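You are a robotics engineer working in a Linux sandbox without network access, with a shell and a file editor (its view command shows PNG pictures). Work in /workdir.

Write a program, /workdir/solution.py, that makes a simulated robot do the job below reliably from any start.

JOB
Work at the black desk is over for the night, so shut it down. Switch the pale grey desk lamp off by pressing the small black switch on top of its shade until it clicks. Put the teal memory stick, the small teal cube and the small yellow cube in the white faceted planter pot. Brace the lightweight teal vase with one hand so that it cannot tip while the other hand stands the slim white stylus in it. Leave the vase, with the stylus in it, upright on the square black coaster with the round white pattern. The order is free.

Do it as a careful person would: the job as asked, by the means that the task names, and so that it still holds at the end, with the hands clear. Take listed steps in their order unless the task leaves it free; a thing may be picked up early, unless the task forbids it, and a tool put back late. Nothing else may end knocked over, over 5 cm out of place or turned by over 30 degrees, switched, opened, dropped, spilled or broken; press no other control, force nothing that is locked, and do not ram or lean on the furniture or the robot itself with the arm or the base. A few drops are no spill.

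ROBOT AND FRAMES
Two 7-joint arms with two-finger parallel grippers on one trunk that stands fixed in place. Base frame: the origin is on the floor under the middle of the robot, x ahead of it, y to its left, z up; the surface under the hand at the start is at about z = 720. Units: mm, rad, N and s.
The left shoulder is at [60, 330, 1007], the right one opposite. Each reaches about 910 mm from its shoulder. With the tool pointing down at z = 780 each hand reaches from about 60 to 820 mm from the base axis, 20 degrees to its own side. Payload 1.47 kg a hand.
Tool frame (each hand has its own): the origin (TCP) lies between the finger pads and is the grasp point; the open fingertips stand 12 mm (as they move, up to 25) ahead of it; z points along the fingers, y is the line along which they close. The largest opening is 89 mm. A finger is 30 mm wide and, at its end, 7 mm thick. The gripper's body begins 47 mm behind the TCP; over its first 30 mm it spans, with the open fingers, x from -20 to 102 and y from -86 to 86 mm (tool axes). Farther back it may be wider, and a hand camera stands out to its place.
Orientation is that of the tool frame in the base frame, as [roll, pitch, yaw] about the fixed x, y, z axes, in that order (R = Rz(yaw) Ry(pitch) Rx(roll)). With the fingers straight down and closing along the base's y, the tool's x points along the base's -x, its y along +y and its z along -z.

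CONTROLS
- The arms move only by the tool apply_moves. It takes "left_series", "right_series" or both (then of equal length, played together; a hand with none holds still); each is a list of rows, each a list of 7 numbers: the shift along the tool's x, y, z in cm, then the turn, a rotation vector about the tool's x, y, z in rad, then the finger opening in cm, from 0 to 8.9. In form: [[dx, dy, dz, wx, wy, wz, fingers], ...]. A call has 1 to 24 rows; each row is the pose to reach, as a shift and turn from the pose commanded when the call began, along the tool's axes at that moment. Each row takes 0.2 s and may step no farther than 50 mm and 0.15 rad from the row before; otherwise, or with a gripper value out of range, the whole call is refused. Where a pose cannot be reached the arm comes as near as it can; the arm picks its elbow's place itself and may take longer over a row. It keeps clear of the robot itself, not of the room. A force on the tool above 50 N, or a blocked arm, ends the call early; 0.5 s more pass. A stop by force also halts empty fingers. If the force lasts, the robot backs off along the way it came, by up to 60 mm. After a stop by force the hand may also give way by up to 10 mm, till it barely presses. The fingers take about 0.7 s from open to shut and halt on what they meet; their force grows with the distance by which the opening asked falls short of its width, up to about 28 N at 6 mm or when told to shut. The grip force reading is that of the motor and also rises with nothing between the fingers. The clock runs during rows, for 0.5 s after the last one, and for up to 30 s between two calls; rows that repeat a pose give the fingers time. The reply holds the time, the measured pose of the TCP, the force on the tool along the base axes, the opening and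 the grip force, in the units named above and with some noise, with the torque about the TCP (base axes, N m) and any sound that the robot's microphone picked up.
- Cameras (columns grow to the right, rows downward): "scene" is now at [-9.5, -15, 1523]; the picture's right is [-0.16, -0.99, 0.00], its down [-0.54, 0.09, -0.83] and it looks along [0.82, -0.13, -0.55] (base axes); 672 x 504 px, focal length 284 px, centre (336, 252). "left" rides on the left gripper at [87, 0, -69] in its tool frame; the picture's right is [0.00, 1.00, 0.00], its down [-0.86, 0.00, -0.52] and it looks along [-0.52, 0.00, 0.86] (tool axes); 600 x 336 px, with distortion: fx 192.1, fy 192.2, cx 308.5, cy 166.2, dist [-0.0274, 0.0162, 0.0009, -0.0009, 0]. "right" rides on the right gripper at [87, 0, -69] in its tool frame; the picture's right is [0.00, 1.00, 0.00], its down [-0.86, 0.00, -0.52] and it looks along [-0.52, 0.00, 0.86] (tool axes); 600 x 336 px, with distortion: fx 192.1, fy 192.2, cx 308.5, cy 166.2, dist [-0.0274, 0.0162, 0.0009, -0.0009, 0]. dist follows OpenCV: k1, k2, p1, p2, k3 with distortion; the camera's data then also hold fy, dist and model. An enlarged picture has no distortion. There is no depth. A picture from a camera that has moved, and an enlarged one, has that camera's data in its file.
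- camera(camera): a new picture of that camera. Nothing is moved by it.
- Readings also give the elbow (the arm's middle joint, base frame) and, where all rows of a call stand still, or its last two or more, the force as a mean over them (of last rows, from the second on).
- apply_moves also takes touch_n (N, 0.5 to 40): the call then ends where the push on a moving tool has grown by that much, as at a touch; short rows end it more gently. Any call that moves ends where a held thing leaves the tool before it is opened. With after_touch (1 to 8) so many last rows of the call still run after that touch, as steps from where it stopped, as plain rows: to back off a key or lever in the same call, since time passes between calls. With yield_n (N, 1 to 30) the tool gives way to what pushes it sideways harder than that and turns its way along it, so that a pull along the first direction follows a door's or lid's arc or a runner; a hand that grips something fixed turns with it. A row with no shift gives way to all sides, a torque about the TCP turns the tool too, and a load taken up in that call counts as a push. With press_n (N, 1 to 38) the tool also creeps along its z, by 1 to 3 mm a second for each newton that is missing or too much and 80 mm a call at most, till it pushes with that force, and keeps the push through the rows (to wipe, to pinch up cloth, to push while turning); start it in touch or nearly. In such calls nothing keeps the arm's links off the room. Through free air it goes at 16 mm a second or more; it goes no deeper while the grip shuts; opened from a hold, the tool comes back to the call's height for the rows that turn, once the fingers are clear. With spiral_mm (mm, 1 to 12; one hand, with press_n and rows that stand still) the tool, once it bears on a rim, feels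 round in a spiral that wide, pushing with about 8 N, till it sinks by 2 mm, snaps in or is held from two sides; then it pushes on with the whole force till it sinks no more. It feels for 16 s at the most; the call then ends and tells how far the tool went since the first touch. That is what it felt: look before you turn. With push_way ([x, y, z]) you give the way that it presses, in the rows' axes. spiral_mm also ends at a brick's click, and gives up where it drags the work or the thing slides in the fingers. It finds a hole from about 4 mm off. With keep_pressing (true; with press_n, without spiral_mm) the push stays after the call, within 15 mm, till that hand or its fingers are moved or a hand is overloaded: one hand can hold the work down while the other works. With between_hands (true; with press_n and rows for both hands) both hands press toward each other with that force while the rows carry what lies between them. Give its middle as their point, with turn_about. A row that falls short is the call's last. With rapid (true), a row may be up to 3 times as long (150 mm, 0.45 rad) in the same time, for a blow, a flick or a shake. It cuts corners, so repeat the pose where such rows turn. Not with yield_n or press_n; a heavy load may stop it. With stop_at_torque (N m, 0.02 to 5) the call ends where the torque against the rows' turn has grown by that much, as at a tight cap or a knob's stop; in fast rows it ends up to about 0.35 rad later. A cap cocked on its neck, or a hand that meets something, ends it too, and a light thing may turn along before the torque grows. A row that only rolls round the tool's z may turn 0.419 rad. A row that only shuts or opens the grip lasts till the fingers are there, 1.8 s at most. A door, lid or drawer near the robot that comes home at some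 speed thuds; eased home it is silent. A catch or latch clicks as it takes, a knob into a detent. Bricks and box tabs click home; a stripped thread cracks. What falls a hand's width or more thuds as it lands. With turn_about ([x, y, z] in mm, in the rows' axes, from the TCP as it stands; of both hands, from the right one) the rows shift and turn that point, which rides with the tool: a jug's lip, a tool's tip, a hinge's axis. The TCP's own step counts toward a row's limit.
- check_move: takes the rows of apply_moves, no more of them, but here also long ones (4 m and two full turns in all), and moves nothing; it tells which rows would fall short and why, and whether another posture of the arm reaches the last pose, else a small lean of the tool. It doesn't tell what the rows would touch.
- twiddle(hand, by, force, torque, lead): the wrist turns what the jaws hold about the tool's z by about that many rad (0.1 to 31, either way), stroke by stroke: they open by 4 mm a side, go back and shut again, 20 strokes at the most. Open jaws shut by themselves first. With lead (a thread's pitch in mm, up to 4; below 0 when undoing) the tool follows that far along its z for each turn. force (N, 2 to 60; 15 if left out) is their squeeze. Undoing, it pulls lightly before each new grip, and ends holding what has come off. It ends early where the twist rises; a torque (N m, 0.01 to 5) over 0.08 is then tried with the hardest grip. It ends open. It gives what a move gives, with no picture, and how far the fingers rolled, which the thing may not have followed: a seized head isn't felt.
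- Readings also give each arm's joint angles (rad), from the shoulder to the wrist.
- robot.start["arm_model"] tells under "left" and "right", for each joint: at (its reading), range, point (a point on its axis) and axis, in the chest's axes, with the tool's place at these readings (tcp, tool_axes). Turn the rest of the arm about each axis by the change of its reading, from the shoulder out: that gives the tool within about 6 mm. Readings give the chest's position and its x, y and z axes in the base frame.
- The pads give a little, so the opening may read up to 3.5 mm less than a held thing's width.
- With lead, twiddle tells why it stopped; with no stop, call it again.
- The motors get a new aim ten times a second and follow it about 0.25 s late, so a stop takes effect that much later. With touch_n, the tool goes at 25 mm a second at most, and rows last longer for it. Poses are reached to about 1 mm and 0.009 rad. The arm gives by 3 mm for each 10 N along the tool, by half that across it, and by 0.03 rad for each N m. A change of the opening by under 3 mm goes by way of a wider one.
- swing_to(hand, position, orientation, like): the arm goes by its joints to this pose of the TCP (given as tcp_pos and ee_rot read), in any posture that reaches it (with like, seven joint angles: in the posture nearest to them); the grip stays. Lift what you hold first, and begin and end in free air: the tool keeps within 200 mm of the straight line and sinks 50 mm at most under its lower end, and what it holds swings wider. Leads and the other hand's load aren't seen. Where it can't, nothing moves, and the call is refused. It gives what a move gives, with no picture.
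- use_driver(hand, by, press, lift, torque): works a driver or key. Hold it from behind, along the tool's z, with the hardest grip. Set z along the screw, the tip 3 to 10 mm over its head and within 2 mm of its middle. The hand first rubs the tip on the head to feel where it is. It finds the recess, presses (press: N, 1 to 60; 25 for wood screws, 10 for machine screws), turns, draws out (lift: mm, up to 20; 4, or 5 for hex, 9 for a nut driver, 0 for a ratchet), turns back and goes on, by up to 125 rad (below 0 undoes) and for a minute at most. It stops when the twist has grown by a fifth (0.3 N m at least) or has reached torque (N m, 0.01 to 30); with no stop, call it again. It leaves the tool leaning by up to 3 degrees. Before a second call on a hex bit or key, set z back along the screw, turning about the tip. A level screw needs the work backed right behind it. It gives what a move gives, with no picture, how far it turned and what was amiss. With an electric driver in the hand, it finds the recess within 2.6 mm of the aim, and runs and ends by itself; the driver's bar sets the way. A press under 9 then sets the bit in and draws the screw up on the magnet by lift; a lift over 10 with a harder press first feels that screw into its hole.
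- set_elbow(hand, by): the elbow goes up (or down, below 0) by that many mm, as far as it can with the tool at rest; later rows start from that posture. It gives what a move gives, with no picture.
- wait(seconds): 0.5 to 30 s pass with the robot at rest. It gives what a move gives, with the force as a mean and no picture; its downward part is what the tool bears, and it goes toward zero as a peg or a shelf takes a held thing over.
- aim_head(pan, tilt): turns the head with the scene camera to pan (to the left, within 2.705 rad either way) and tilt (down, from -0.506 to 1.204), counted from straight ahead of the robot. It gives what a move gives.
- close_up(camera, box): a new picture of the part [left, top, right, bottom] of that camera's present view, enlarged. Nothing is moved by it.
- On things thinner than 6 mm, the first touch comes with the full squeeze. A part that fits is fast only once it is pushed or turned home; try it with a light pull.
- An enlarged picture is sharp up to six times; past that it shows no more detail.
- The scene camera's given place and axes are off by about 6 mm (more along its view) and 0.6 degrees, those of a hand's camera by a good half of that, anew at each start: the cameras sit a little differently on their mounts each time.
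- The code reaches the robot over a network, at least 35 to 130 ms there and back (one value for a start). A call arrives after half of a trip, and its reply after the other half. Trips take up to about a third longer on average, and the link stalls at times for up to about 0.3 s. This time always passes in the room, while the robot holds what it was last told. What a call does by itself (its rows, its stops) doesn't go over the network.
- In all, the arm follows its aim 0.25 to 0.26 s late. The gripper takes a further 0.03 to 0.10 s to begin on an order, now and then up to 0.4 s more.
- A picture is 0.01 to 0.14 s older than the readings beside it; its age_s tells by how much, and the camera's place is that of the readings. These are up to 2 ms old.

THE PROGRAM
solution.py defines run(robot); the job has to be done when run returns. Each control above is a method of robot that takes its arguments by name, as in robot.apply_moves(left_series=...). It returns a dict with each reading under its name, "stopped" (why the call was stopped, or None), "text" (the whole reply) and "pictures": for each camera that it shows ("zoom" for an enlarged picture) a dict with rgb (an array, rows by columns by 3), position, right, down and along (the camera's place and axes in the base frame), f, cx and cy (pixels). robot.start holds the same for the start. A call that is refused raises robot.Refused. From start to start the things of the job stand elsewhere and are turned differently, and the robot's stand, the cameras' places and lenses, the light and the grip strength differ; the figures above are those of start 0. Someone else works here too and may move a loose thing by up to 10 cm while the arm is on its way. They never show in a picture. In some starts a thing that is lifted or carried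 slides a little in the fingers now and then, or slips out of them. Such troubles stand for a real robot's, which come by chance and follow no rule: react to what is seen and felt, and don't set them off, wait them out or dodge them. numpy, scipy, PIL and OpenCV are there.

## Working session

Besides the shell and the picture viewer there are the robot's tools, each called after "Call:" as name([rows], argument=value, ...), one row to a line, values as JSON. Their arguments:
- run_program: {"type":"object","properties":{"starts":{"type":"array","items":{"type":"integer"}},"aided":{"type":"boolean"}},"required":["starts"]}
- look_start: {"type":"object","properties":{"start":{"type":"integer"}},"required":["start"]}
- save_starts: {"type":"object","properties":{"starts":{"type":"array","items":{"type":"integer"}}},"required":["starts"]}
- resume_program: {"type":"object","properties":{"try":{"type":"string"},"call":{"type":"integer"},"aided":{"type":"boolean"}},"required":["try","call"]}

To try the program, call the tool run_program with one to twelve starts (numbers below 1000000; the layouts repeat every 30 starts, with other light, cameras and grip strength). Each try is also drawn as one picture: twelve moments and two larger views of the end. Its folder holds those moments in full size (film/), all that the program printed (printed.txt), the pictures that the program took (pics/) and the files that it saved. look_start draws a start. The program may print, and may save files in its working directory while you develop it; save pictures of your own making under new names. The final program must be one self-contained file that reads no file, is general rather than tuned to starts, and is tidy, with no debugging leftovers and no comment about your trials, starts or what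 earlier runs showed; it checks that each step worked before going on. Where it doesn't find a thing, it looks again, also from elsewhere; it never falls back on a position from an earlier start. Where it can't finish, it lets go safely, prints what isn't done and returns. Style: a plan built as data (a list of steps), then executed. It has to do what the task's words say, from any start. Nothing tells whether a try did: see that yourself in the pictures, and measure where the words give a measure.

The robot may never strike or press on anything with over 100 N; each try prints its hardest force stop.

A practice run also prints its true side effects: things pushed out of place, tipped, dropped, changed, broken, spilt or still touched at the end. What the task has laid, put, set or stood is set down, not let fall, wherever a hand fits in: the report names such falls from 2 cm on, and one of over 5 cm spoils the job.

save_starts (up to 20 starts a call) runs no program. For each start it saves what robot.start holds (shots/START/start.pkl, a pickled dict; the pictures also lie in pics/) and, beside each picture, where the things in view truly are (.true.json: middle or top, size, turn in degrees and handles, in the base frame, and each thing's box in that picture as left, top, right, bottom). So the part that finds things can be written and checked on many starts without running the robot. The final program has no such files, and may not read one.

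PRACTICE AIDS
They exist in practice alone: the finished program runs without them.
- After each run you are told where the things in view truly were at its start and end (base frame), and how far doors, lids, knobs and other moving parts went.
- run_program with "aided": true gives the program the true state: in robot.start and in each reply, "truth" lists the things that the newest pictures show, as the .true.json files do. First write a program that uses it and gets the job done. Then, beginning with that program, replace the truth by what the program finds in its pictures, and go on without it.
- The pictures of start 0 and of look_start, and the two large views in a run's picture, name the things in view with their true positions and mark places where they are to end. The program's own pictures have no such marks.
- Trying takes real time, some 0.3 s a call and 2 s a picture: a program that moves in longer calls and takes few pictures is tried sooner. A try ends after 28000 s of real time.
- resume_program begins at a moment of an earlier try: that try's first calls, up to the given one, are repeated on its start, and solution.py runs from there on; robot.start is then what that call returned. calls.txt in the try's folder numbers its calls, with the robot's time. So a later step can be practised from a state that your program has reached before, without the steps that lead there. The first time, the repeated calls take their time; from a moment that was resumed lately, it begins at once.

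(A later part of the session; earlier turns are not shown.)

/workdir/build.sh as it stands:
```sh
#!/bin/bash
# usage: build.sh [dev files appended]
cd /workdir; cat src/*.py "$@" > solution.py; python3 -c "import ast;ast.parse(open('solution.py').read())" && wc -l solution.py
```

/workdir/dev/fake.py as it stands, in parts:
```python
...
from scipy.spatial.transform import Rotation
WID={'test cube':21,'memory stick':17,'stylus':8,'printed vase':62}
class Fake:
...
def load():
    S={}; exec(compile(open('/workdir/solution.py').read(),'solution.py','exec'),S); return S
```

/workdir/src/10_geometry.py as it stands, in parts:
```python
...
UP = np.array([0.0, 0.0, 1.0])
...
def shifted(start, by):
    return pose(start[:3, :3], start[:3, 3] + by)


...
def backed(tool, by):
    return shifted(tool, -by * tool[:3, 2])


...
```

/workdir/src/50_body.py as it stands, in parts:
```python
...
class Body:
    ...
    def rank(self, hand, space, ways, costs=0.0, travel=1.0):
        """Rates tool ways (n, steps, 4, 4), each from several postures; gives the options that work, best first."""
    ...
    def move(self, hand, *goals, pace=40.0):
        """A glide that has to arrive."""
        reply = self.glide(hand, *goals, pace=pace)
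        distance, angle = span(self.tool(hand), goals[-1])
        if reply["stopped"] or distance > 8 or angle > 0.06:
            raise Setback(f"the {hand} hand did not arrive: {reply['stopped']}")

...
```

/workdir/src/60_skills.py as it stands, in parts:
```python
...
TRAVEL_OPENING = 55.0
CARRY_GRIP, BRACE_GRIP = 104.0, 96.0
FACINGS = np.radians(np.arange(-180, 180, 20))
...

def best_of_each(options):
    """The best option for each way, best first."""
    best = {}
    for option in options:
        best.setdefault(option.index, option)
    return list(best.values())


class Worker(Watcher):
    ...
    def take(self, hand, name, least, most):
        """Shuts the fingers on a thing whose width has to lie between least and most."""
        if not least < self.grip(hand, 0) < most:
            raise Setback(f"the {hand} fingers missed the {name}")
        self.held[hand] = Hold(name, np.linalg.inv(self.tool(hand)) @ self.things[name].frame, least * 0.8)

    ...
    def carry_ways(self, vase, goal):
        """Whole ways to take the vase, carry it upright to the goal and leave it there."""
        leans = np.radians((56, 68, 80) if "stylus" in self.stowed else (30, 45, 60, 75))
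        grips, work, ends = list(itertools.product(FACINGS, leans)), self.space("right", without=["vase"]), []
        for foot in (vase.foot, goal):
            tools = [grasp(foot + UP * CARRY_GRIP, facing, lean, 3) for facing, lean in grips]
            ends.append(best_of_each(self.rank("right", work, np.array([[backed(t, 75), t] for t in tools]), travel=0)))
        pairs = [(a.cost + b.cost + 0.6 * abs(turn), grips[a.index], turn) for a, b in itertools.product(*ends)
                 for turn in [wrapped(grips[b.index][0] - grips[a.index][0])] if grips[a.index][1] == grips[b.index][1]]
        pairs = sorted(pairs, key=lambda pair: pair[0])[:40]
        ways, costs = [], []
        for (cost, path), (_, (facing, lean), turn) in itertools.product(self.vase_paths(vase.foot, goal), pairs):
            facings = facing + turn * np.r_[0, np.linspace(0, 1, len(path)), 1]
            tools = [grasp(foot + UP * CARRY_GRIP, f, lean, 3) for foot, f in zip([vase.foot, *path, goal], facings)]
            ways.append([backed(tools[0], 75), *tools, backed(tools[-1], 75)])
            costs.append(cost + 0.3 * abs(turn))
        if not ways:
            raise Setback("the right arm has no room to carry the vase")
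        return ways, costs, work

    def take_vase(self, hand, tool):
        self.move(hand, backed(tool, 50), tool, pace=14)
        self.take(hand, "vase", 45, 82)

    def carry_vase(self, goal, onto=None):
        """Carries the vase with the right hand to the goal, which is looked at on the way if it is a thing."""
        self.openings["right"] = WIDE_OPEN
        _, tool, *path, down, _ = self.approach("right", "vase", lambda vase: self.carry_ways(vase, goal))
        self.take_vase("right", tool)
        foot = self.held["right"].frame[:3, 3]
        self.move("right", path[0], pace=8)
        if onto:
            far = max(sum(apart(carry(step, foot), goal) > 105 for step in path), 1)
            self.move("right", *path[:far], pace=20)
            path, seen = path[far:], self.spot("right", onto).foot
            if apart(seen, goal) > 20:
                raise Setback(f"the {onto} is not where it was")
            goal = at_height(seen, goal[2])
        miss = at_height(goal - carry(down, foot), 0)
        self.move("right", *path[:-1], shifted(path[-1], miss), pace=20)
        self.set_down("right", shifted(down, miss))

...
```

View /workdir/runs/008_start0/film.png

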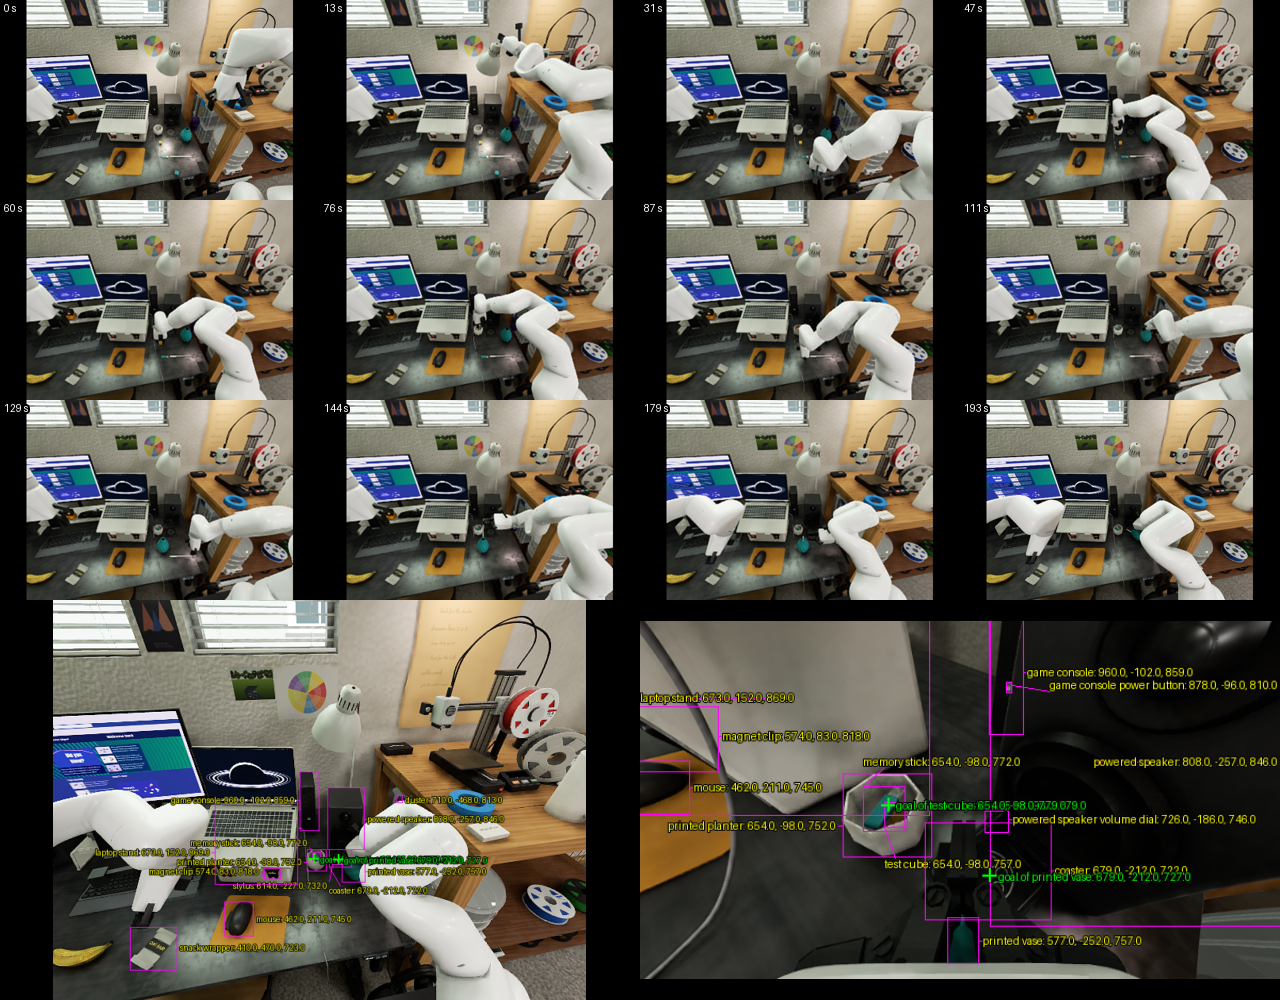

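```bash
cd /workdir && grep -h -i "swing" runs/*/printed.txt | cut -c1-260 | head -40; echo; cut -c1-200 runs/008_start0/printed.txt | head -170
```

```text
swing_to {'hand': 'right', 'position': [400, -150, 1000], 'orientation': [3.14159, 0, -1.57]} real 11.1 sim 11.6 {} ['stopped', 'text', 'time', 'left_tcp_pos', 'left_ee_rot', 'left_ft_force', 'left_ft_torque', 'left_opening', 'left_grip_force', 'left_joint ang
  [1] t=4.6 (10s) swing_to right rows=0 tcp=[380.3, -119.8, 1179.7] F=[0.3, -0.6, 0.1] w=89.2 g=0.0 q=[0.77, 0.23, -0.58, 1.23, 0.55, 2.31, 0.67]  
  [10] t=11.0 (7s) swing_to left rows=0 tcp=[399.9, 299.8, 1250.5] F=[0.9, 0.1, -0.4] w=88.9 g=0.0 q=[1.85, -0.43, -2.09, 1.68, 1.12, 2.36, -1.83]  
    self.swing(hand, a, b)
  File "solution.py", line 423, in swing
  [6] t=10.3 (3s) swing_to left rows=0 tcp=[328.9, 329.4, 1237.6] F=[-0.2, 0.6, 0.2] w=88.9 g=0.0 q=[1.67, -0.94, -0.57, 1.64, -0.6, 2.26, -2.24]  
  [7] t=11.6 (3s) swing_to left rows=0 tcp=[328.9, 328.7, 1247.8] F=[0.1, -0.6, 0.0] w=88.9 g=0.1 q=[2.04, -1.08, -0.48, 1.54, -0.74, 2.48, -1.96]  
  [8] t=13.4 (4s) swing_to left rows=0 tcp=[328.5, 329.0, 1257.9] F=[0.1, -0.1, 0.0] w=88.9 g=0.1 q=[1.2, -0.67, -0.54, 1.58, -0.38, 2.12, -2.59]  

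cubes ['teal cube', 'yellow cube']
desk [ 280. -395.    0.]
== switch_lamp_off
  [1] t=6.2 (0+12s) apply r24 [616.6, -253.5, 1441.1] F=[0.4, -0.7, 0.2] w=89.2 q=[0.6, -0.1, -0.3, 1.3, -0.6, 1.0, 0.1]  
  [2] t=7.6 (0+4s) apply r4 [635.5, -233.3, 1453.6] F=[-0.3, -0.8, 0.1] w=89.2 q=[0.6, -0.1, -0.3, 1.5, -0.7, 0.6, 0.7]  
  [3] camera right pic 1
  [4] t=10.2 (1+5s) apply r6 [676.4, -284.9, 1445.8] F=[0.6, -0.7, 0.1] w=89.2 q=[0.5, 0.0, -0.6, 1.3, 0.8, 0.7, -0.8]  
  [5] camera right pic 2
  [6] t=12.7 (1+5s) apply r6 [722.6, -262.5, 1458.5] F=[-0.5, -0.7, -0.7] w=0.1 q=[0.5, 0.1, -0.5, 1.4, 2.1, 0.6, -2.0]  
  [7] camera right pic 3
  [8] t=14.0 (0+3s) apply r3 [728.6, -258.7, 1437.1] F=[-0.6, 0.1, 0.6] w=0.1 q=[0.4, 0.1, -0.5, 1.4, 2.2, 0.6, -2.0]  
  [9] t=17.4 (0+12s) apply r20 [733.1, -257.1, 1430.3] F=[-0.7, -0.3, 1.7] w=0.1 q=[0.4, 0.1, -0.5, 1.4, 2.2, 0.6, -2.1] stopped in row 14 (right hand): the force on the tool changed by as much as was
  [10] t=18.8 (0+6s) apply r4 [729.9, -259.2, 1438.8] F=[0.6, 0.1, -0.8] w=0.1 q=[0.4, 0.1, -0.5, 1.4, 2.2, 0.6, -2.0]  
  [11] t=20.0 (0+6s) apply r3 [721.2, -264.0, 1459.3] F=[0.4, -0.6, -0.3] w=0.1 q=[0.4, 0.1, -0.5, 1.4, 2.1, 0.6, -2.0]  
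  [12] camera right pic 4
== park right
  [13] t=25.4 (1+10s) apply r19 [329.3, -330.8, 1232.3] F=[-0.7, -0.3, 0.4] w=55.2 q=[0.3, -0.2, -0.5, 1.4, 0.3, 2.3, -2.5]  
  [14] close_up scene pic 5
== stow teal cube
== pick teal cube
  [15] t=29.1 (1+7s) apply r11 [300.5, -162.8, 827.4] F=[0.3, -0.2, 0.0] w=55.2 q=[0.5, -0.4, 0.1, 2.8, 0.0, 0.7, -2.1]  
  [16] camera right pic 6
  [17] t=30.6 (0+3s) apply r4 [304.9, -165.5, 770.5] F=[0.3, -0.1, 0.1] w=40.4 q=[0.5, -0.1, 0.1, 2.9, 0.0, 0.4, -2.1]  
  [18] t=32.6 (0+6s) apply r7 [302.5, -163.2, 756.0] F=[-0.6, 0.4, -0.8] w=40.4 q=[0.5, -0.1, 0.1, 2.9, 0.0, 0.3, -2.1]  
  [19] t=33.8 (0+4s) apply r1 [302.3, -163.6, 756.0] F=[-0.01, -0.09, 0.21] w=22.1 q=[0.5, -0.1, 0.1, 2.9, 0.0, 0.3, -2.1]  
  [20] t=35.0 (0+4s) apply r3 [301.8, -163.5, 789.4] F=[-0.4, 0.0, -0.3] w=22.1 q=[0.5, -0.2, 0.1, 2.9, 0.0, 0.5, -2.1]  
  [21] t=39.9 (1+15s) apply r18 [622.9, -110.3, 847.6] F=[-1.0, -0.7, 0.6] w=22.1 q=[0.5, 0.6, -0.1, 1.6, 0.1, 1.0, -0.0]  
  [22] camera right pic 7
     in hand [ 0.3 -0.3 27.6] thought [-0.  -0.6 25. ] 1
  [23] t=41.2 (0+7s) apply r3 [653.2, -99.0, 831.7] F=[0.2, -0.4, -0.1] w=22.1 q=[0.5, 0.7, -0.1, 1.4, 0.1, 1.0, -0.0]  
  [24] t=46.6 (0+24s) apply r24 [653.1, -98.7, 784.5] F=[-0.3, 1.1, -0.8] w=22.1 q=[0.4, 0.8, -0.1, 1.5, 0.1, 0.9, -0.0]  
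  [25] t=49.2 (0+16s) apply r10 [654.3, -98.0, 765.4] F=[-0.7, -0.2, -0.1] w=22.1 q=[0.5, 0.8, -0.1, 1.4, 0.1, 0.9, -0.0]  
  [26] t=50.2 (0+3s) apply r1 [654.2, -98.1, 765.3] F=[-0.1, 0.07, 0.03] w=28.7 q=[0.5, 0.8, -0.1, 1.4, 0.1, 0.9, -0.0]  
  [27] t=53.4 (0+13s) apply r12 [620.1, -109.9, 846.5] F=[0.4, -0.1, -0.6] w=28.7 q=[0.5, 0.6, -0.1, 1.6, 0.1, 1.0, -0.0]  
  [28] camera right pic 8
     {'name': 'test cube', 'centre': [654.0, -99.0, 735.0], 'size': [22.0, 22.0, 22.0], 'yaw': 110.0, 'tilt': 0, 'foot_top_z': [724.0, 746.0]} [654.0, -98.0, 752.0]
== stow yellow cube
== pick yellow cube
  [29] t=56.1 (1+9s) apply r4 [538.9, -99.8, 829.6] F=[-0.4, -0.8, -0.1] w=54.6 q=[0.6, 0.4, -0.2, 2.0, 0.1, 0.8, 0.5]  
  [30] camera right pic 9
  [31] t=57.6 (0+3s) apply r4 [539.5, -99.1, 771.6] F=[-0.1, -0.7, 0.5] w=39.9 q=[0.6, 0.5, -0.2, 2.0, 0.1, 0.7, 0.4]  
  [32] t=59.6 (0+9s) apply r7 [539.4, -98.0, 755.5] F=[0.2, 0.0, -0.8] w=39.9 q=[0.6, 0.5, -0.2, 2.0, 0.1, 0.6, 0.4]  
  [33] t=60.6 (0+8s) apply r1 [539.6, -97.9, 755.5] F=[0.08, 0.23, 0.03] w=22.0 q=[0.6, 0.5, -0.2, 2.0, 0.1, 0.6, 0.4]  
  [34] t=61.8 (0+8s) apply r3 [538.3, -99.0, 791.0] F=[0.1, 0.1, 0.1] w=22.0 q=[0.6, 0.5, -0.2, 2.0, 0.1, 0.7, 0.4]  
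  [35] t=64.2 (1+10s) apply r4 [621.9, -111.6, 846.3] F=[0.5, -0.9, -0.5] w=22.0 q=[0.5, 0.6, -0.1, 1.6, 0.1, 1.0, -0.0]  
  [36] camera right pic 10
     in hand [-0.1  0.4 23.3] thought [-0.5  1.1 24.5] 1
  [37] t=65.5 (0+7s) apply r3 [654.7, -97.3, 831.8] F=[0.4, -0.1, -0.8] w=22.0 q=[0.5, 0.7, -0.1, 1.4, 0.1, 1.0, -0.0]  
  [38] t=70.9 (0+23s) apply r24 [654.1, -97.7, 784.4] F=[0.4, -0.4, -0.2] w=22.0 q=[0.4, 0.8, -0.1, 1.4, 0.1, 0.9, -0.0]  
  [39] t=72.3 (0+10s) apply r10 [654.9, -97.5, 780.9] F=[-0.5, -0.3, 0.8] w=22.0 q=[0.4, 0.8, -0.1, 1.4, 0.1, 0.9, -0.0] stopped in row 4 (right hand): the force on the tool changed by as much as was 
  [40] t=73.5 (0+9s) apply r1 [654.8, -97.5, 780.9] F=[0.04, -0.02, 0.11] w=28.8 q=[0.4, 0.8, -0.1, 1.4, 0.1, 0.9, -0.0]  
  [41] t=76.2 (0+18s) apply r10 [621.3, -109.3, 845.3] F=[-0.4, -1.2, -0.5] w=28.8 q=[0.5, 0.6, -0.1, 1.6, 0.1, 1.0, -0.0]  
  [42] camera right pic 11
     {'name': 'test cube', 'centre': [654.0, -98.0, 757.0], 'size': [22.0, 22.0, 22.0], 'yaw': -70.0, 'tilt': 0, 'foot_top_z': [746.0, 768.0]} [654.0, -98.0, 752.0]
== stow memory stick
== pick memory stick
  [43] t=81.1 (1+23s) apply r17 [425.3, -111.5, 818.9] F=[0.2, 0.2, 0.0] w=55.0 q=[0.7, 0.1, -0.1, 2.4, 0.0, 0.6, 2.3]  
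  [44] camera right pic 12
  [45] t=82.6 (0+4s) apply r4 [424.5, -110.9, 763.3] F=[-0.4, -0.3, 0.3] w=36.1 q=[0.6, 0.2, -0.1, 2.4, 0.1, 0.5, 2.3]  
  [46] t=85.4 (0+7s) apply r9 [425.4, -111.3, 744.6] F=[0.5, 0.1, 0.3] w=36.1 q=[0.7, 0.3, -0.1, 2.4, 0.1, 0.4, 2.3] stopped in row 9 (right hand): the force on the tool changed by as much as was aske
  [47] t=86.2 (0+3s) apply r1 [426.0, -111.0, 745.7] F=[0.1, -0.1, 0.4] w=36.1 q=[0.7, 0.3, -0.1, 2.4, 0.1, 0.4, 2.3]  
  [48] t=87.2 (0+3s) apply r1 [426.0, -111.0, 745.6] F=[-0.04, 0.08, 0.04] w=18.0 q=[0.7, 0.3, -0.1, 2.4, 0.1, 0.4, 2.3]  
  [49] t=88.4 (0+6s) apply r3 [423.7, -110.8, 780.2] F=[1.0, -0.4, 0.3] w=18.0 q=[0.7, 0.2, -0.1, 2.4, 0.0, 0.5, 2.3]  
  [50] t=93.4 (1+17s) apply r17 [621.5, -110.7, 846.9] F=[-0.1, 0.3, 0.5] w=18.0 q=[0.3, 0.6, 0.1, 1.6, -0.1, 1.0, 0.1]  
  [51] camera right pic 13
     in hand [ 0.3  0.5 22.9] thought [ 0.1  1.1 21.6] 0
  [52] t=94.7 (0+7s) apply r3 [652.8, -98.0, 832.8] F=[-0.5, -0.4, 0.4] w=18.0 q=[0.3, 0.7, 0.1, 1.4, -0.1, 1.0, 0.1]  
  [53] t=99.8 (0+21s) apply r24 [654.4, -98.4, 794.5] F=[-0.5, -0.1, 0.7] w=18.0 q=[0.3, 0.8, 0.1, 1.4, -0.1, 0.9, 0.1] stopped in row 22 (right hand): the force on the tool changed by as much as was 
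  [54] t=100.8 (0+8s) apply r1 [653.3, -98.2, 794.5] F=[0.04, -0.08, 0.41] w=24.6 q=[0.3, 0.8, 0.1, 1.4, -0.1, 0.9, 0.1]  
  [55] t=103.2 (0+9s) apply r9 [619.6, -110.5, 844.1] F=[-0.5, -0.2, -0.1] w=24.6 q=[0.3, 0.6, 0.1, 1.6, -0.1, 1.0, 0.1]  
  [56] camera right pic 14
     {'name': 'memory stick', 'centre': [654.0, -98.0, 772.0], 'size': [53.0, 18.0, 8.0], 'yaw': 20.0, 'tilt': 0, 'foot_top_z': [768.0, 776.0]} [654.0, -98.0, 752.0]
== stand_stylus
== carry_vase [ 475. -110.  720.]
  [57] t=111.4 (6+31s) apply r7 [513.0, -312.8, 893.0] F=[0.3, -0.2, 0.5] w=88.7 q=[0.1, -0.2, -0.1, 2.7, -0.2, 0.1, 0.2]  
  [58] camera right pic 15
  [59] t=113.5 (0+4s) apply r6 [549.8, -316.1, 826.6] F=[0.6, 0.3, -0.5] w=88.7 q=[0.1, 0.2, -0.2, 2.6, -0.3, -0.1, 0.3]  
  [60] t=115.6 (0+8s) apply r1 [550.3, -316.1, 831.2] F=[-0.6, 0.3, 3.38] w=57.0 q=[0.1, 0.1, -0.1, 2.6, -0.3, -0.1, 0.3]  
      MOVED printed vase [551.0, -315.0, 780.0] -> [554.0, -316.0, 780.0]
  [61] t=117.1 (0+8s) apply r2 [549.8, -314.6, 842.2] F=[1.1, 1.2, 4.1] w=45.8 q=[0.1, 0.1, -0.2, 2.6, -0.3, -0.1, 0.3]  
  [62] t=120.2 (0+19s) apply r12 [475.4, -111.1, 844.0] F=[-0.9, -0.7, 4.2] w=44.1 q=[1.0, 0.1, -0.5, 2.5, -1.0, 0.2, 1.5]  
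  [63] t=121.3 (0+8s) apply r12 [474.8, -110.6, 845.5] F=[0.1, -1.7, 3.9] w=42.5 q=[1.0, 0.0, -0.5, 2.5, -1.1, 0.2, 1.5] stopped in row 3 (right hand): the force on the tool changed by as much as was 
  [64] t=122.9 (0+6s) apply r1 [474.9, -110.4, 845.2] F=[0.03, -0.08, 0.91] w=88.9 q=[1.0, 0.1, -0.5, 2.5, -1.1, 0.2, 1.5]  
  [65] t=124.5 (0+4s) apply r5 [437.3, -110.3, 907.6] F=[0.1, -0.8, -0.6] w=88.9 q=[1.0, -0.3, -0.4, 2.6, -0.9, 0.5, 1.3]  
  [66] camera right pic 16
== pick stylus
  [67] t=128.9 (1+8s) apply r14 [397.5, -291.7, 822.1] F=[0.9, -0.3, -0.2] w=55.0 q=[0.8, -0.2, -0.7, 2.7, -0.2, 0.6, 2.0]  
  [68] camera right pic 17
  [69] t=130.6 (0+4s) apply r5 [399.1, -289.4, 760.2] F=[0.8, 0.5, -0.1] w=26.8 q=[0.9, 0.1, -0.7, 2.7, 0.1, 0.4, 1.8]  
  [70] t=133.0 (0+7s) apply r7 [398.8, -290.4, 745.1] F=[0.4, -0.1, -0.2] w=26.8 q=[0.8, 0.1, -0.7, 2.7, 0.3, 0.3, 1.6] stopped in row 7 (right hand): the force on the tool changed by as much as was a
  [71] t=133.8 (0+3s) apply r1 [398.5, -290.6, 746.1] F=[0.5, -0.1, -0.6] w=26.8 q=[0.8, 0.1, -0.7, 2.7, 0.3, 0.3, 1.6]  
  [72] t=134.8 (0+3s) apply r1 [399.0, -290.7, 746.1] F=[0.34, -0.48, -0.13] w=8.4 q=[0.8, 0.1, -0.7, 2.7, 0.3, 0.3, 1.6]  
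  [73] t=136.0 (0+4s) apply r3 [397.3, -290.2, 779.5] F=[0.3, 0.2, -0.1] w=8.4 q=[0.9, -0.0, -0.8, 2.7, -0.1, 0.5, 1.9]  
  [74] t=142.8 (1+17s) apply r24 [481.4, -149.1, 997.8] F=[0.0, 0.2, 0.1] w=8.4 q=[1.0, 0.0, -1.1, 2.4, 1.4, 1.4, -1.8]  
  [75] t=144.4 (0+4s) apply r5 [487.1, -132.1, 1013.1] F=[-1.0, -0.7, 0.4] w=8.4 q=[1.0, 0.1, -1.1, 2.4, 1.7, 1.6, -2.5]  
  [76] t=150.7 (1+13s) apply l24 [374.3, 40.1, 991.9] F=[-0.1, 0.3, 0.0] w=88.9 q=[1.2, 0.3, 0.1, 2.1, -1.2, 1.9, 1.1]  
  [77] t=154.0 (0+7s) apply l13 [411.6, -109.3, 819.8] F=[0.4, 0.4, 0.4] w=88.9 q=[1.3, 0.7, 0.1, 2.1, -1.8, 1.5, 2.8]  
  [78] camera left pic 18
  [79] t=155.9 (0+5s) apply l6 [486.7, -110.1, 814.9] F=[-0.6, -1.7, 0.0] w=88.9 q=[1.2, 0.8, -0.0, 1.9, -1.9, 1.4, 2.8]  
  [80] t=157.6 (0+7s) apply l1 [486.7, -110.4, 817.6] F=[-0.59, -0.05, 2.62] w=62.5 q=[1.2, 0.8, -0.0, 2.0, -1.9, 1.4, 2.8]  
== lower_stylus [-144.    0.   22.] [-1. -0.  0.]
  [81] camera left pic 19
     {'name': 'stylus', 'centre': [491.0, -110.0, 952.0], 'size': [166.0, 9.0, 9.0], 'yaw': 143.0, 'tilt': 90, 'foot_top_z': [869.0, 1035.0]} tip [-144.3    0.2   22.2] -> [-143.9   -1.    22.7]
  [82] t=158.7 (0+6s) apply r2 [489.3, -132.6, 998.0] F=[-0.5, -0.5, 0.0] w=8.4 q=[1.0, 0.2, -1.1, 2.4, 1.7, 1.7, -2.5]  
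  [83] t=161.8 (0+16s) apply r12 [487.5, -134.0, 963.5] F=[0.0, -0.2, -0.3] w=8.4 q=[0.9, 0.4, -1.0, 2.4, 1.8, 1.8, -2.6]  
  [84] t=166.0 (0+23s) apply r18 [488.7, -134.1, 878.1] F=[0.4, -0.1, -0.1] w=8.4 q=[0.7, 0.7, -0.9, 2.4, 1.9, 2.0, -2.7]  
  [85] t=168.5 (0+12s) apply r11 [488.5, -132.7, 868.2] F=[0.4, -0.2, 0.6] w=8.4 q=[0.7, 0.7, -0.9, 2.4, 1.9, 2.0, -2.7] stopped in row 10 (right hand): the force on the tool changed by as much as was
  [86] t=169.7 (0+4s) apply r1 [488.6, -133.8, 868.2] F=[0.09, 0.1, 0.22] w=28.4 q=[0.7, 0.7, -0.9, 2.4, 1.9, 2.0, -2.7]  
  [87] t=171.1 (0+6s) apply r4 [481.1, -172.7, 869.6] F=[-0.3, 0.2, -0.3] w=28.4 q=[0.6, 0.7, -0.9, 2.3, 1.8, 2.1, -2.8]  
  [88] t=172.3 (0+3s) apply l1 [487.4, -110.4, 818.1] F=[-0.33, 0.05, 0.75] w=88.6 q=[1.2, 0.8, -0.0, 2.0, -1.9, 1.4, 2.8]  
  [89] t=173.9 (0+3s) apply l5 [413.3, -111.1, 820.9] F=[0.0, 0.6, 0.5] w=88.6 q=[1.3, 0.7, 0.1, 2.0, -1.8, 1.5, 2.8]  
  [90] camera left pic 20
     {'name': 'stylus', 'centre': [485.0, -110.0, 807.0], 'size': [166.0, 9.0, 9.0], 'yaw': -12.0, 'tilt': 92, 'foot_top_z': [724.0, 890.0]} {'name': 'printed vase', 'centre': [491.0, -111.0, 780.0], 
== park left
  [91] t=178.8 (1+7s) apply l17 [329.3, 331.2, 1049.6] F=[-0.8, 0.2, 0.2] w=54.8 q=[0.9, -0.5, -0.3, 2.3, -0.6, 1.8, 2.4]  
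== carry_vase [ 640. -210.  724.]
  [92] t=182.4 (2+6s) apply r3 [477.5, -180.8, 852.1] F=[0.1, 0.4, -0.4] w=88.8 q=[1.0, 0.6, -1.2, 2.4, 1.7, 1.7, -2.6]  
  [93] camera right pic 21
  [94] t=184.4 (0+3s) apply r6 [491.3, -114.1, 824.6] F=[-1.0, 0.8, 0.3] w=88.8 q=[1.0, 0.6, -1.0, 2.4, 1.9, 1.6, -2.6]  
  [95] t=186.1 (0+6s) apply r1 [492.2, -113.8, 827.0] F=[-0.26, 0.4, 4.35] w=56.3 q=[1.0, 0.6, -1.0, 2.4, 1.9, 1.6, -2.6]  
      MOVED stylus [485.0, -110.0, 807.0] -> [499.0, -111.0, 807.0]
  [96] t=187.8 (0+8s) apply r3 [490.5, -113.9, 843.7] F=[-0.2, 2.3, 6.6] w=39.7 q=[1.1, 0.6, -1.1, 2.4, 1.8, 1.6, -2.6]  
      MOVED stylus [499.0, -111.0, 807.0] -> [490.0, -117.0, 807.0]
  [97] t=189.2 (0+8s) apply r4 [520.7, -172.0, 844.4] F=[-0.9, 1.7, 3.5] w=39.1 q=[1.0, 0.6, -1.1, 2.4, 1.9, 1.5, -2.6]  
      MOVED stylus [490.0, -117.0, 807.0] -> [520.0, -182.0, 807.0]
  [98] camera right pic 22
  [99] t=191.3 (0+12s) apply r7 [642.0, -211.1, 851.7] F=[-1.1, 2.3, 12.9] w=35.4 q=[1.0, 0.7, -1.0, 2.3, 2.4, 1.2, -2.3]  
      MOVED stylus [521.0, -182.0, 807.0] -> [633.0, -213.0, 809.0]
      MOVED coaster [640.0, -210.0, 722.0] -> [679.0, -212.0, 722.0]
  [100] t=192.5 (0+6s) apply r15 [640.7, -214.4, 841.1] F=[-0.3, 0.2, -0.7] w=0.2 q=[1.0, 0.7, -1.0, 2.3, 2.4, 1.2, -2.4] stopped in row 3 (right hand): the held thing left the tool; the commanded pos
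      MOVED stylus [633.0, -213.0, 809.0] -> [613.0, -226.0, 733.0]
Traceback (most recent call last):
  File "solution.py", line 1008, in run
    worker.put_vase_on_coaster()
    ~~~~~~~~~~~~~~~~~~~~~~~~~~^^
  File "solution.py", line 994, in put_vase_on_coaster
    self.carry_vase(at_height(self.things["coaster"].foot, DESK_Z + COASTER_HEIGHT), onto="coaster")
    ~~~~~~~~~~~~~~~^^^^^^^^^^^^^^^^^^^^^^^^^^^^^^^^^^^^^^^^^^^^^^^^^^^^^^^^^^^^^^^^^^^^^^^^^^^^^^^^^
  File "solution.py", line 1051, in _w
    print('==',_n,*[np.round(x) if isinstance(x,np.ndarray) else x for x in a]); return _f(self,*a,**k)
                                                                                        ~~^^^^^^^^^^^^^
  File "solution.py", line 864, in carry_vase
    self.set_down("right", shifted(down, miss))
    ~~~~~~~~~~~~~^^^^^^^^^^^^^^^^^^^^^^^^^^^^^^
  File "solution.py", line 869, in set_down
    self.feel_to(hand, shifted(tool, -6 * UP), pace=2.0)
    ~~~~~~~~~~~~^^^^^^^^^^^^^^^^^^^^^^^^^^^^^^^^^^^^^^^^
  File "solution.py", line 664, in feel_to
    self.check_hold(hand)
    ~~~~~~~~~~~~~~~^^^^^^
  File "solution.py", line 675, in check_hold
    raise Setback(f"the {self.held[hand].name} slipped out of the {hand} hand")
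<run_path>.Setback: the vase slipped out of the right hand
```

```bash
cd /workdir && cat dev/p4.py; cut -c1-220 runs/009_start0/printed.txt; ls shots/0 shots/0/pics; python3 -c "
import json
for t in json.load(open('shots/0/pics/000_scene.true.json'))['things']: print(t)
" | cut -c1-250; python3 -c "
import json
d=json.load(open('/workdir/shots/0/pics/000_scene.true.json')); print([k for k in d]); print({k:v for k,v in d.items() if k!='things'})"
```

```text
def run(robot):
    b=Worker(robot); b.find_desk(); b.survey(); V=b.things['vase'].foot
    vase=lambda: print('      ',[t for t in b.readings.get('truth',[]) if 'vase' in t['name']])
    lean=radians(65); ways=[]
    for az in (-30,-20,-10,0):
        t=grasp(V+UP*86,radians(az),lean,3); ways.append([backed(t,75),t,shifted(t,-UP*32)])
    w=ways[b.reach('right',ways,work=b.space('right',without=['vase']))]
    b.move('right',w[1],pace=15)
    for dz,dy in ((0,0),(10,0),(20,0),(30,0)):
        b.move('right',shifted(w[1],-UP*dz),pace=5); vase()
        b.grip('right',0); b.call('wait',seconds=.6); vase(); b.grip('right',89)
    b.move('right',shifted(w[1],UP*5),shifted(w[1],UP*5+w[1][:3,1]*7),pace=8)
    b.move('right',shifted(w[1],-UP*24+w[1][:3,1]*7),pace=5); vase()
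    b.grip('right',0); vase(); b.move('right',shifted(b.tool('right'),UP*18),pace=8); b.call('wait',seconds=1); vase(); b.call('camera',camera='right')
    b.feel_to('right',shifted(b.tool('right'),-UP*24),2); b.grip('right',89); vase(); b.move('right',w[0],pace=15); vase()
cubes ['teal cube', 'yellow cube']
desk [ 280. -395.    0.]
  [1] close_up scene pic 1
  [2] t=6.3 (1+11s) apply r24 [464.9, -295.0, 879.1] F=[0.4, -0.6, 0.5] w=89.2 q=[0.9, 0.1, -0.7, 3.0, 0.2, -0.9, -0.2]  
  [3] t=7.7 (0+4s) apply r4 [485.6, -291.2, 839.3] F=[-0.3, -0.3, 0.0] w=89.2 q=[1.0, 0.6, -0.4, 2.8, 0.8, -1.1, 0.4]  
  [4] t=9.3 (0+4s) apply r5 [548.9, -314.3, 807.2] F=[-0.7, -0.7, 0.1] w=89.2 q=[0.9, 0.8, -0.5, 2.6, 0.6, -1.0, 0.4]  
  [5] t=10.1 (0+2s) apply r1 [547.7, -314.3, 807.4] F=[0.8, 0.5, -0.2] w=89.2 q=[0.9, 0.8, -0.5, 2.6, 0.6, -1.0, 0.4]  
       [{'name': 'printed vase', 'centre': [551.0, -315.0, 780.0], 'size': [84.0, 82.0, 120.0], 'yaw': -164.0, 'tilt': 0, 'foot_top_z': [720.0, 840.0]}]
  [6] t=11.6 (0+5s) apply r1 [547.7, -314.2, 807.6] F=[-0.07, -0.09, 1.86] w=73.4 q=[0.9, 0.8, -0.5, 2.6, 0.6, -1.0, 0.4]  
  [7] t=12.8 (0+8s) wait r0 [547.7, -314.2, 807.6] F=[-0.06, 0.03, 2.63] w=73.4 q=[0.9, 0.8, -0.5, 2.6, 0.6, -1.0, 0.4]  
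       [{'name': 'printed vase', 'centre': [551.0, -316.0, 780.0], 'size': [84.0, 82.0, 120.0], 'yaw': -164.0, 'tilt': 0, 'foot_top_z': [720.0, 840.0]}]
  [8] t=13.8 (0+3s) apply r1 [547.7, -314.2, 806.6] F=[-0.15, -0.37, 0.49] w=88.8 q=[0.9, 0.8, -0.5, 2.6, 0.6, -1.0, 0.4]  
  [9] t=14.8 (0+2s) apply r2 [547.6, -313.3, 797.3] F=[-0.2, 0.3, 0.4] w=88.8 q=[0.9, 0.8, -0.5, 2.6, 0.6, -1.1, 0.5]  
       [{'name': 'printed vase', 'centre': [551.0, -316.0, 780.0], 'size': [84.0, 82.0, 120.0], 'yaw': -164.0, 'tilt': 0, 'foot_top_z': [720.0, 840.0]}]
  [10] t=16.3 (0+5s) apply r1 [548.6, -314.2, 797.1] F=[-0.23, 0.11, 0.3] w=78.6 q=[0.9, 0.8, -0.5, 2.6, 0.6, -1.1, 0.5]  
  [11] t=17.5 (0+5s) wait r0 [548.6, -314.1, 797.1] F=[0.09, -0.27, 0.03] w=78.6 q=[0.9, 0.8, -0.5, 2.6, 0.6, -1.1, 0.5]  
       [{'name': 'printed vase', 'centre': [553.0, -316.0, 780.0], 'size': [84.0, 82.0, 120.0], 'yaw': -164.0, 'tilt': 0, 'foot_top_z': [720.0, 840.0]}]
  [12] t=18.5 (0+5s) apply r1 [548.6, -314.1, 797.1] F=[0.12, -0.08, 0.05] w=88.7 q=[0.9, 0.8, -0.5, 2.6, 0.6, -1.1, 0.5]  
  [13] t=19.5 (0+2s) apply r2 [548.3, -313.8, 788.5] F=[-0.5, 0.2, 0.3] w=88.7 q=[0.9, 0.9, -0.5, 2.6, 0.6, -1.1, 0.5]  
       [{'name': 'printed vase', 'centre': [552.0, -316.0, 780.0], 'size': [84.0, 82.0, 120.0], 'yaw': -164.0, 'tilt': 0, 'foot_top_z': [720.0, 840.0]}]
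  [14] t=21.0 (0+5s) apply r1 [548.3, -313.8, 788.5] F=[-0.02, -0.08, 1.47] w=82.2 q=[0.9, 0.9, -0.5, 2.6, 0.6, -1.1, 0.5]  
  [15] t=22.2 (0+6s) wait r0 [548.3, -313.8, 788.5] F=[-0.1, 0.25, 2.87] w=82.2 q=[0.9, 0.9, -0.5, 2.6, 0.6, -1.1, 0.5]  
       [{'name': 'printed vase', 'centre': [553.0, -316.0, 780.0], 'size': [84.0, 82.0, 120.0], 'yaw': -164.0, 'tilt': 0, 'foot_top_z': [720.0, 840.0]}]
  [16] t=23.2 (0+3s) apply r1 [548.2, -313.9, 787.1] F=[0.08, 0.3, 0.95] w=88.7 q=[0.9, 0.9, -0.5, 2.6, 0.6, -1.1, 0.5]  
  [17] t=24.2 (0+4s) apply r2 [548.4, -314.0, 777.4] F=[0.3, 0.8, 0.2] w=88.7 q=[0.8, 0.9, -0.5, 2.6, 0.6, -1.1, 0.5]  
       [{'name': 'printed vase', 'centre': [553.0, -316.0, 780.0], 'size': [84.0, 82.0, 120.0], 'yaw': -164.0, 'tilt': 0, 'foot_top_z': [720.0, 840.0]}]
  [18] t=25.7 (0+5s) apply r1 [548.4, -313.9, 777.5] F=[-0.18, -0.24, 0.33] w=83.7 q=[0.8, 0.9, -0.5, 2.6, 0.6, -1.1, 0.5]  
  [19] t=26.9 (0+4s) wait r0 [548.4, -313.9, 777.5] F=[-0.1, 0.25, -0.06] w=83.7 q=[0.8, 0.9, -0.5, 2.6, 0.6, -1.1, 0.5]  
       [{'name': 'printed vase', 'centre': [553.0, -316.0, 780.0], 'size': [84.0, 82.0, 120.0], 'yaw': -164.0, 'tilt': 0, 'foot_top_z': [720.0, 840.0]}]
  [20] t=28.3 (0+3s) apply r1 [548.4, -313.9, 777.5] F=[0.04, 0.18, 0.14] w=88.7 q=[0.8, 0.9, -0.5, 2.6, 0.6, -1.1, 0.5]  
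  [21] t=30.1 (0+4s) apply r6 [545.5, -320.5, 812.8] F=[-0.3, 0.3, 1.0] w=88.7 q=[0.9, 0.8, -0.5, 2.6, 0.6, -1.0, 0.4]  
  [22] t=31.9 (0+5s) apply r6 [546.1, -321.0, 783.6] F=[0.0, 0.5, -0.5] w=88.7 q=[0.8, 0.9, -0.5, 2.6, 0.6, -1.1, 0.5]  
      MOVED printed vase [553.0, -316.0, 780.0] -> [552.0, -320.0, 780.0]
       [{'name': 'printed vase', 'centre': [552.0, -320.0, 780.0], 'size': [84.0, 82.0, 120.0], 'yaw': -164.0, 'tilt': 0, 'foot_top_z': [720.0, 840.0]}]
  [23] t=33.4 (0+5s) apply r1 [546.0, -321.0, 783.8] F=[-0.01, 0.15, 0.42] w=83.4 q=[0.8, 0.9, -0.5, 2.6, 0.6, -1.1, 0.5]  
      MOVED printed vase [552.0, -320.0, 780.0] -> [552.0, -323.0, 780.0]
       [{'name': 'printed vase', 'centre': [552.0, -323.0, 780.0], 'size': [84.0, 82.0, 120.0], 'yaw': -166.0, 'tilt': 0, 'foot_top_z': [720.0, 840.0]}]
  [24] t=34.6 (0+4s) apply r3 [545.6, -320.9, 800.2] F=[-0.1, 0.4, -1.5] w=83.4 q=[0.8, 0.8, -0.5, 2.6, 0.6, -1.1, 0.5]  
      MOVED printed vase [552.0, -323.0, 780.0] -> [552.0, -323.0, 797.0]
  [25] t=36.2 (0+2s) wait r0 [545.7, -321.0, 800.0] F=[-0.14, -0.04, -0.46] w=83.4 q=[0.8, 0.8, -0.5, 2.6, 0.6, -1.1, 0.5]  
       [{'name': 'printed vase', 'centre': [552.0, -323.0, 796.0], 'size': [84.0, 82.0, 120.0], 'yaw': -166.0, 'tilt': 0, 'foot_top_z': [736.0, 856.0]}]
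  [26] camera right pic 2
  [27] t=39.1 (0+6s) apply r12 [546.4, -320.5, 783.8] F=[0.3, 0.2, 0.7] w=83.4 q=[0.8, 0.9, -0.5, 2.6, 0.6, -1.1, 0.5] stopped in row 11 (right hand): the force on the tool changed by as much as was asked; the commanded 
      MOVED printed vase [552.0, -323.0, 796.0] -> [553.0, -322.0, 780.0]
  [28] t=40.3 (0+4s) apply r1 [546.4, -320.5, 783.8] F=[0.0, 0.15, 0.08] w=88.9 q=[0.8, 0.9, -0.5, 2.6, 0.6, -1.1, 0.5]  
       [{'name': 'printed vase', 'centre': [552.0, -322.0, 780.0], 'size': [84.0, 82.0, 120.0], 'yaw': -166.0, 'tilt': 0, 'foot_top_z': [720.0, 840.0]}]
  [29] t=42.1 (0+2s) apply r6 [484.0, -290.9, 838.2] F=[-0.3, 0.3, 0.6] w=88.9 q=[1.0, 0.6, -0.4, 2.8, 0.8, -1.1, 0.4]  
       [{'name': 'printed vase', 'centre': [552.0, -322.0, 780.0], 'size': [84.0, 82.0, 120.0], 'yaw': -166.0, 'tilt': 0, 'foot_top_z': [720.0, 840.0]}]
shots/0:
pics
start.pkl

shots/0/pics:
000_left.json
000_left.png
000_left.true.json
000_right.json
000_right.png
000_right.true.json
000_scene.json
000_scene.png
000_scene.true.json
{'name': 'memory stick', 'centre': [425.0, -111.0, 724.0], 'size': [53.0, 18.0, 8.0], 'yaw': -102.0, 'tilt': 0, 'foot_top_z': [720.0, 728.0], 'box': [340, 392, 358, 399]}
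{'name': 'printed planter', 'centre': [654.0, -98.0, 752.0], 'size': [86.0, 84.0, 65.0], 'yaw': 104.0, 'tilt': 0, 'foot_top_z': [720.0, 785.0], 'box': [320, 314, 344, 341]}
{'name': 'test cube', 'centre': [302.0, -164.0, 731.0], 'size': [22.0, 22.0, 22.0], 'yaw': -117.0, 'tilt': 0, 'foot_top_z': [720.0, 742.0], 'box': [374, 429, 384, 444]}
{'name': 'test cube', 'centre': [539.0, -99.0, 731.0], 'size': [22.0, 22.0, 22.0], 'yaw': -95.0, 'tilt': 0, 'foot_top_z': [720.0, 742.0], 'box': [334, 355, 342, 365]}
{'name': 'printed vase', 'centre': [551.0, -315.0, 780.0], 'size': [84.0, 82.0, 120.0], 'yaw': -164.0, 'tilt': 0, 'foot_top_z': [720.0, 840.0], 'box': [388, 320, 417, 358]}
{'name': 'stylus', 'centre': [407.0, -230.0, 724.0], 'size': [166.0, 9.0, 9.0], 'yaw': 81.0, 'tilt': 0, 'foot_top_z': [720.0, 729.0], 'box': [361, 393, 419, 396]}
{'name': 'coaster', 'centre': [640.0, -210.0, 722.0], 'size': [100.0, 100.0, 4.0], 'yaw': -90.0, 'tilt': 0, 'foot_top_z': [720.0, 724.0], 'box': [348, 321, 381, 346]}
{'name': 'nozzle box', 'centre': [398.0, -575.0, 1074.0], 'size': [90.0, 60.0, 18.0], 'yaw': -86.0, 'tilt': 0, 'foot_top_z': [1065.0, 1083.0], 'box': [521, 278, 576, 306]}
{'name': 'masking tape roll', 'centre': [525.0, -615.0, 1080.0], 'size': [136.0, 134.0, 30.0], 'yaw': -90.0, 'tilt': 0, 'foot_top_z': [1065.0, 1095.0], 'box': [496, 245, 553, 277]}
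['time_s', 'things']
{'time_s': 0.0}
```

```bash
cd /workdir && python3 - <<'E'
import re
p='src/60_skills.py'; s=open(p).read()
s=s.replace("CARRY_GRIP, BRACE_GRIP = 104.0, 96.0","CARRY_GRIP, BRACE_GRIP = 62.0, 92.0")
s=s.replace('''leans = np.radians((56, 68, 80) if "stylus" in self.stowed else (30, 45, 60, 75))''','''leans = np.radians((70, 82) if "stylus" in self.stowed else (58, 70, 82))''')
s=s.replace('''ends.append(best_of_each(self.rank("right", work, np.array([[backed(t, 75), t] for t in tools]), travel=0)))''','''ends.append(best_of_each(self.rank("right", work, np.array([way_to_vase(t) for t in tools]), travel=0)))''')
s=s.replace('''ways.append([backed(tools[0], 75), *tools, backed(tools[-1], 75)])''','''ways.append([*way_to_vase(tools[0]), *tools[1:-1], *way_to_vase(tools[-1])[::-1]])''')
s=s.replace('''def best_of_each''','''def way_to_vase(tool):
    """The open fingers come in where the vase is slim, and then sink round it."""
    high = shifted(tool, 22 * UP)
    return [backed(high, 70), high, tool]


def best_of_each''')
s=s.replace('''        self.move(hand, backed(tool, 50), tool, pace=14)
        self.take(hand, "vase", 45, 82)''','''        self.move(hand, backed(tool, 50), tool, pace=14)
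        self.take(hand, "vase", 45, 87)''')
s=s.replace('''_, tool, *path, down, _ = self.approach''','''_, _, tool, *path, down, _, _ = self.approach''')
open(p,'w').write(s)
p='dev/fake.py'; s=open(p).read()
s=s.replace("'printed vase':62","'printed vase':83")
open(p,'w').write(s)
E
./build.sh dev/p_log.py dev/p_truth.py; export OMP_NUM_THREADS=1; (python3 -W ignore dev/offline.py 0 1 2 3 4 5 6 7 8 9 10 11 12 13 14 > /tmp/a.txt &  python3 -W ignore dev/offline.py 15 16 17 18 19 20 21 22 23 24 25 26 27 28 29 > /tmp/b.txt; wait); cat /tmp/a.txt /tmp/b.txt | cut -c1-260
```

```text
1116 solution.py
0 ok sim 151 cpu 25 calls 93 swings 2 {'gap': 13.2, 'lead': -11.9, 'strain': 0.1} short 0 [] []
1 Setback('the left arm finds no free way') run stand_stylus approach reach sim 134 cpu 23 calls 77 swings 1 {'gap': 19.5, 'lead': 6.3, 'strain': 0.3} short 0 [] []
2 ok sim 150 cpu 22 calls 92 swings 0 {'gap': 5.0, 'lead': -12.9, 'strain': 0.3} short 0 [] []
3 ok sim 163 cpu 38 calls 104 swings 3 {'gap': 10.1, 'lead': -7.9, 'strain': 0.8} short 0 ['[ 440. -180.  720.]'] []
4 Setback('the right arm has no room to carry the vase') run put_vase_on_coaster carry_vase approach <lambda> carry_ways sim 152 cpu 22 calls 90 swings 0 {'gap': 17.1, 'lead': -24.2, 'strain': 0.0} short 0 ['[335. -10. 720.]'] []
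5 ok sim 172 cpu 26 calls 102 swings 0 {'gap': 3.0, 'lead': -9.6, 'strain': 0.2} short 0 ['[ 370. -145.  720.]'] []
6 Setback('the right arm has no room for it') run stand_stylus pick approach reach sim 110 cpu 19 calls 67 swings 0 {'gap': 32.6, 'lead': 50.9, 'strain': 0.0} short 0 [] []
7 ok sim 152 cpu 26 calls 93 swings 1 {'gap': 12.2, 'lead': -12.2, 'strain': 0.3} short 0 [] []
8 ok sim 157 cpu 33 calls 94 swings 1 {'gap': 19.6, 'lead': 25.8, 'strain': 0.6} short 0 [] []
9 ok sim 171 cpu 28 calls 104 swings 0 {'gap': 12.3, 'lead': 17.5, 'strain': 0.7} short 0 ['[320. -60. 720.]'] []
10 ok sim 176 cpu 27 calls 103 swings 0 {'gap': 26.9, 'lead': 20.5, 'strain': 0.3} short 0 ['[370.  45. 720.]'] []
11 ok sim 150 cpu 31 calls 94 swings 2 {'gap': 8.1, 'lead': -17.8, 'strain': 0.6} short 0 [] []
12 ok sim 165 cpu 42 calls 105 swings 3 {'gap': 5.5, 'lead': -0.9, 'strain': 0.5} short 0 ['[ 440. -115.  720.]'] []
13 Setback('the right arm has no room for it') run stow approach reach sim 30 cpu 5 calls 20 swings 0 {'gap': 42.7, 'lead': 99.0, 'strain': 0.0} short 0 [] []
14 ok sim 155 cpu 26 calls 93 swings 0 {'gap': 9.9, 'lead': -14.0, 'strain': 0.3} short 0 [] []
15 ok sim 170 cpu 26 calls 103 swings 1 {'gap': 23.8, 'lead': 13.0, 'strain': 0.8} short 0 ['[405.  45. 720.]'] []
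16 ok sim 173 cpu 24 calls 104 swings 0 {'gap': 11.8, 'lead': -12.2, 'strain': 0.3} short 0 ['[440. -60. 720.]'] []
17 Setback('the right arm has no room for it') run stow pick approach reach sim 68 cpu 10 calls 42 swings 0 {'gap': 24.1, 'lead': 11.4, 'strain': 0.0} short 0 [] []
18 Setback('the right arm finds no free way') run put_vase_on_coaster carry_vase approach reach sim 158 cpu 28 calls 91 swings 1 {'gap': 22.7, 'lead': 30.5, 'strain': 0.0} short 0 ['[355.  45. 720.]'] []
19 ok sim 179 cpu 25 calls 102 swings 0 {'gap': 11.0, 'lead': -10.3, 'strain': 0.0} short 0 ['[405.  95. 720.]'] []
20 Setback('the right arm finds no free way') run stand_stylus reach sim 98 cpu 16 calls 62 swings 0 {'gap': 16.7, 'lead': 28.5, 'strain': 0.0} short 0 [] []
21 Setback('the right hand did not arrive: None') run stand_stylus move sim 131 cpu 23 calls 75 swings 1 {'gap': 6.7, 'lead': 27.2, 'strain': 1.1} short 1 [] []
22 ok sim 154 cpu 32 calls 95 swings 2 {'gap': 15.7, 'lead': -13.8, 'strain': 0.9} short 0 [] []
23 Setback('the right arm finds no free way') run put_vase_on_coaster carry_vase approach reach sim 165 cpu 30 calls 92 swings 1 {'gap': 10.3, 'lead': -16.8, 'strain': 0.2} short 0 ['[285. -45. 720.]'] []
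24 ok sim 176 cpu 27 calls 102 swings 0 {'gap': 12.6, 'lead': 3.6, 'strain': 0.2} short 0 ['[370.  45. 720.]'] []
25 Setback('the right arm has no room to carry the vase') run put_vase_on_coaster carry_vase approach <lambda> carry_ways sim 144 cpu 24 calls 81 swings 0 {'gap': 23.1, 'lead': 9.0, 'strain': 0.2} short 0 [] []
26 Setback('the right arm finds no free way') run stand_stylus bring_vase_to_hand carry_vase approach reach sim 91 cpu 19 calls 56 swings 0 {'gap': 9.8, 'lead': -0.1, 'strain': 0.1} short 0 [] []
27 ok sim 185 cpu 28 calls 106 swings 0 {'gap': 4.5, 'lead': 14.7, 'strain': 0.2} short 0 ['[285. -45. 720.]'] []
28 ok sim 184 cpu 30 calls 105 swings 0 {'gap': 13.1, 'lead': 15.2, 'strain': 0.5} short 0 ['[355.  45. 720.]'] []
29 Setback('the right arm finds no free way') run switch_lamp_off find_switch reach sim 0 cpu 1 calls 0 swings 0 {} short 0 [] []
```

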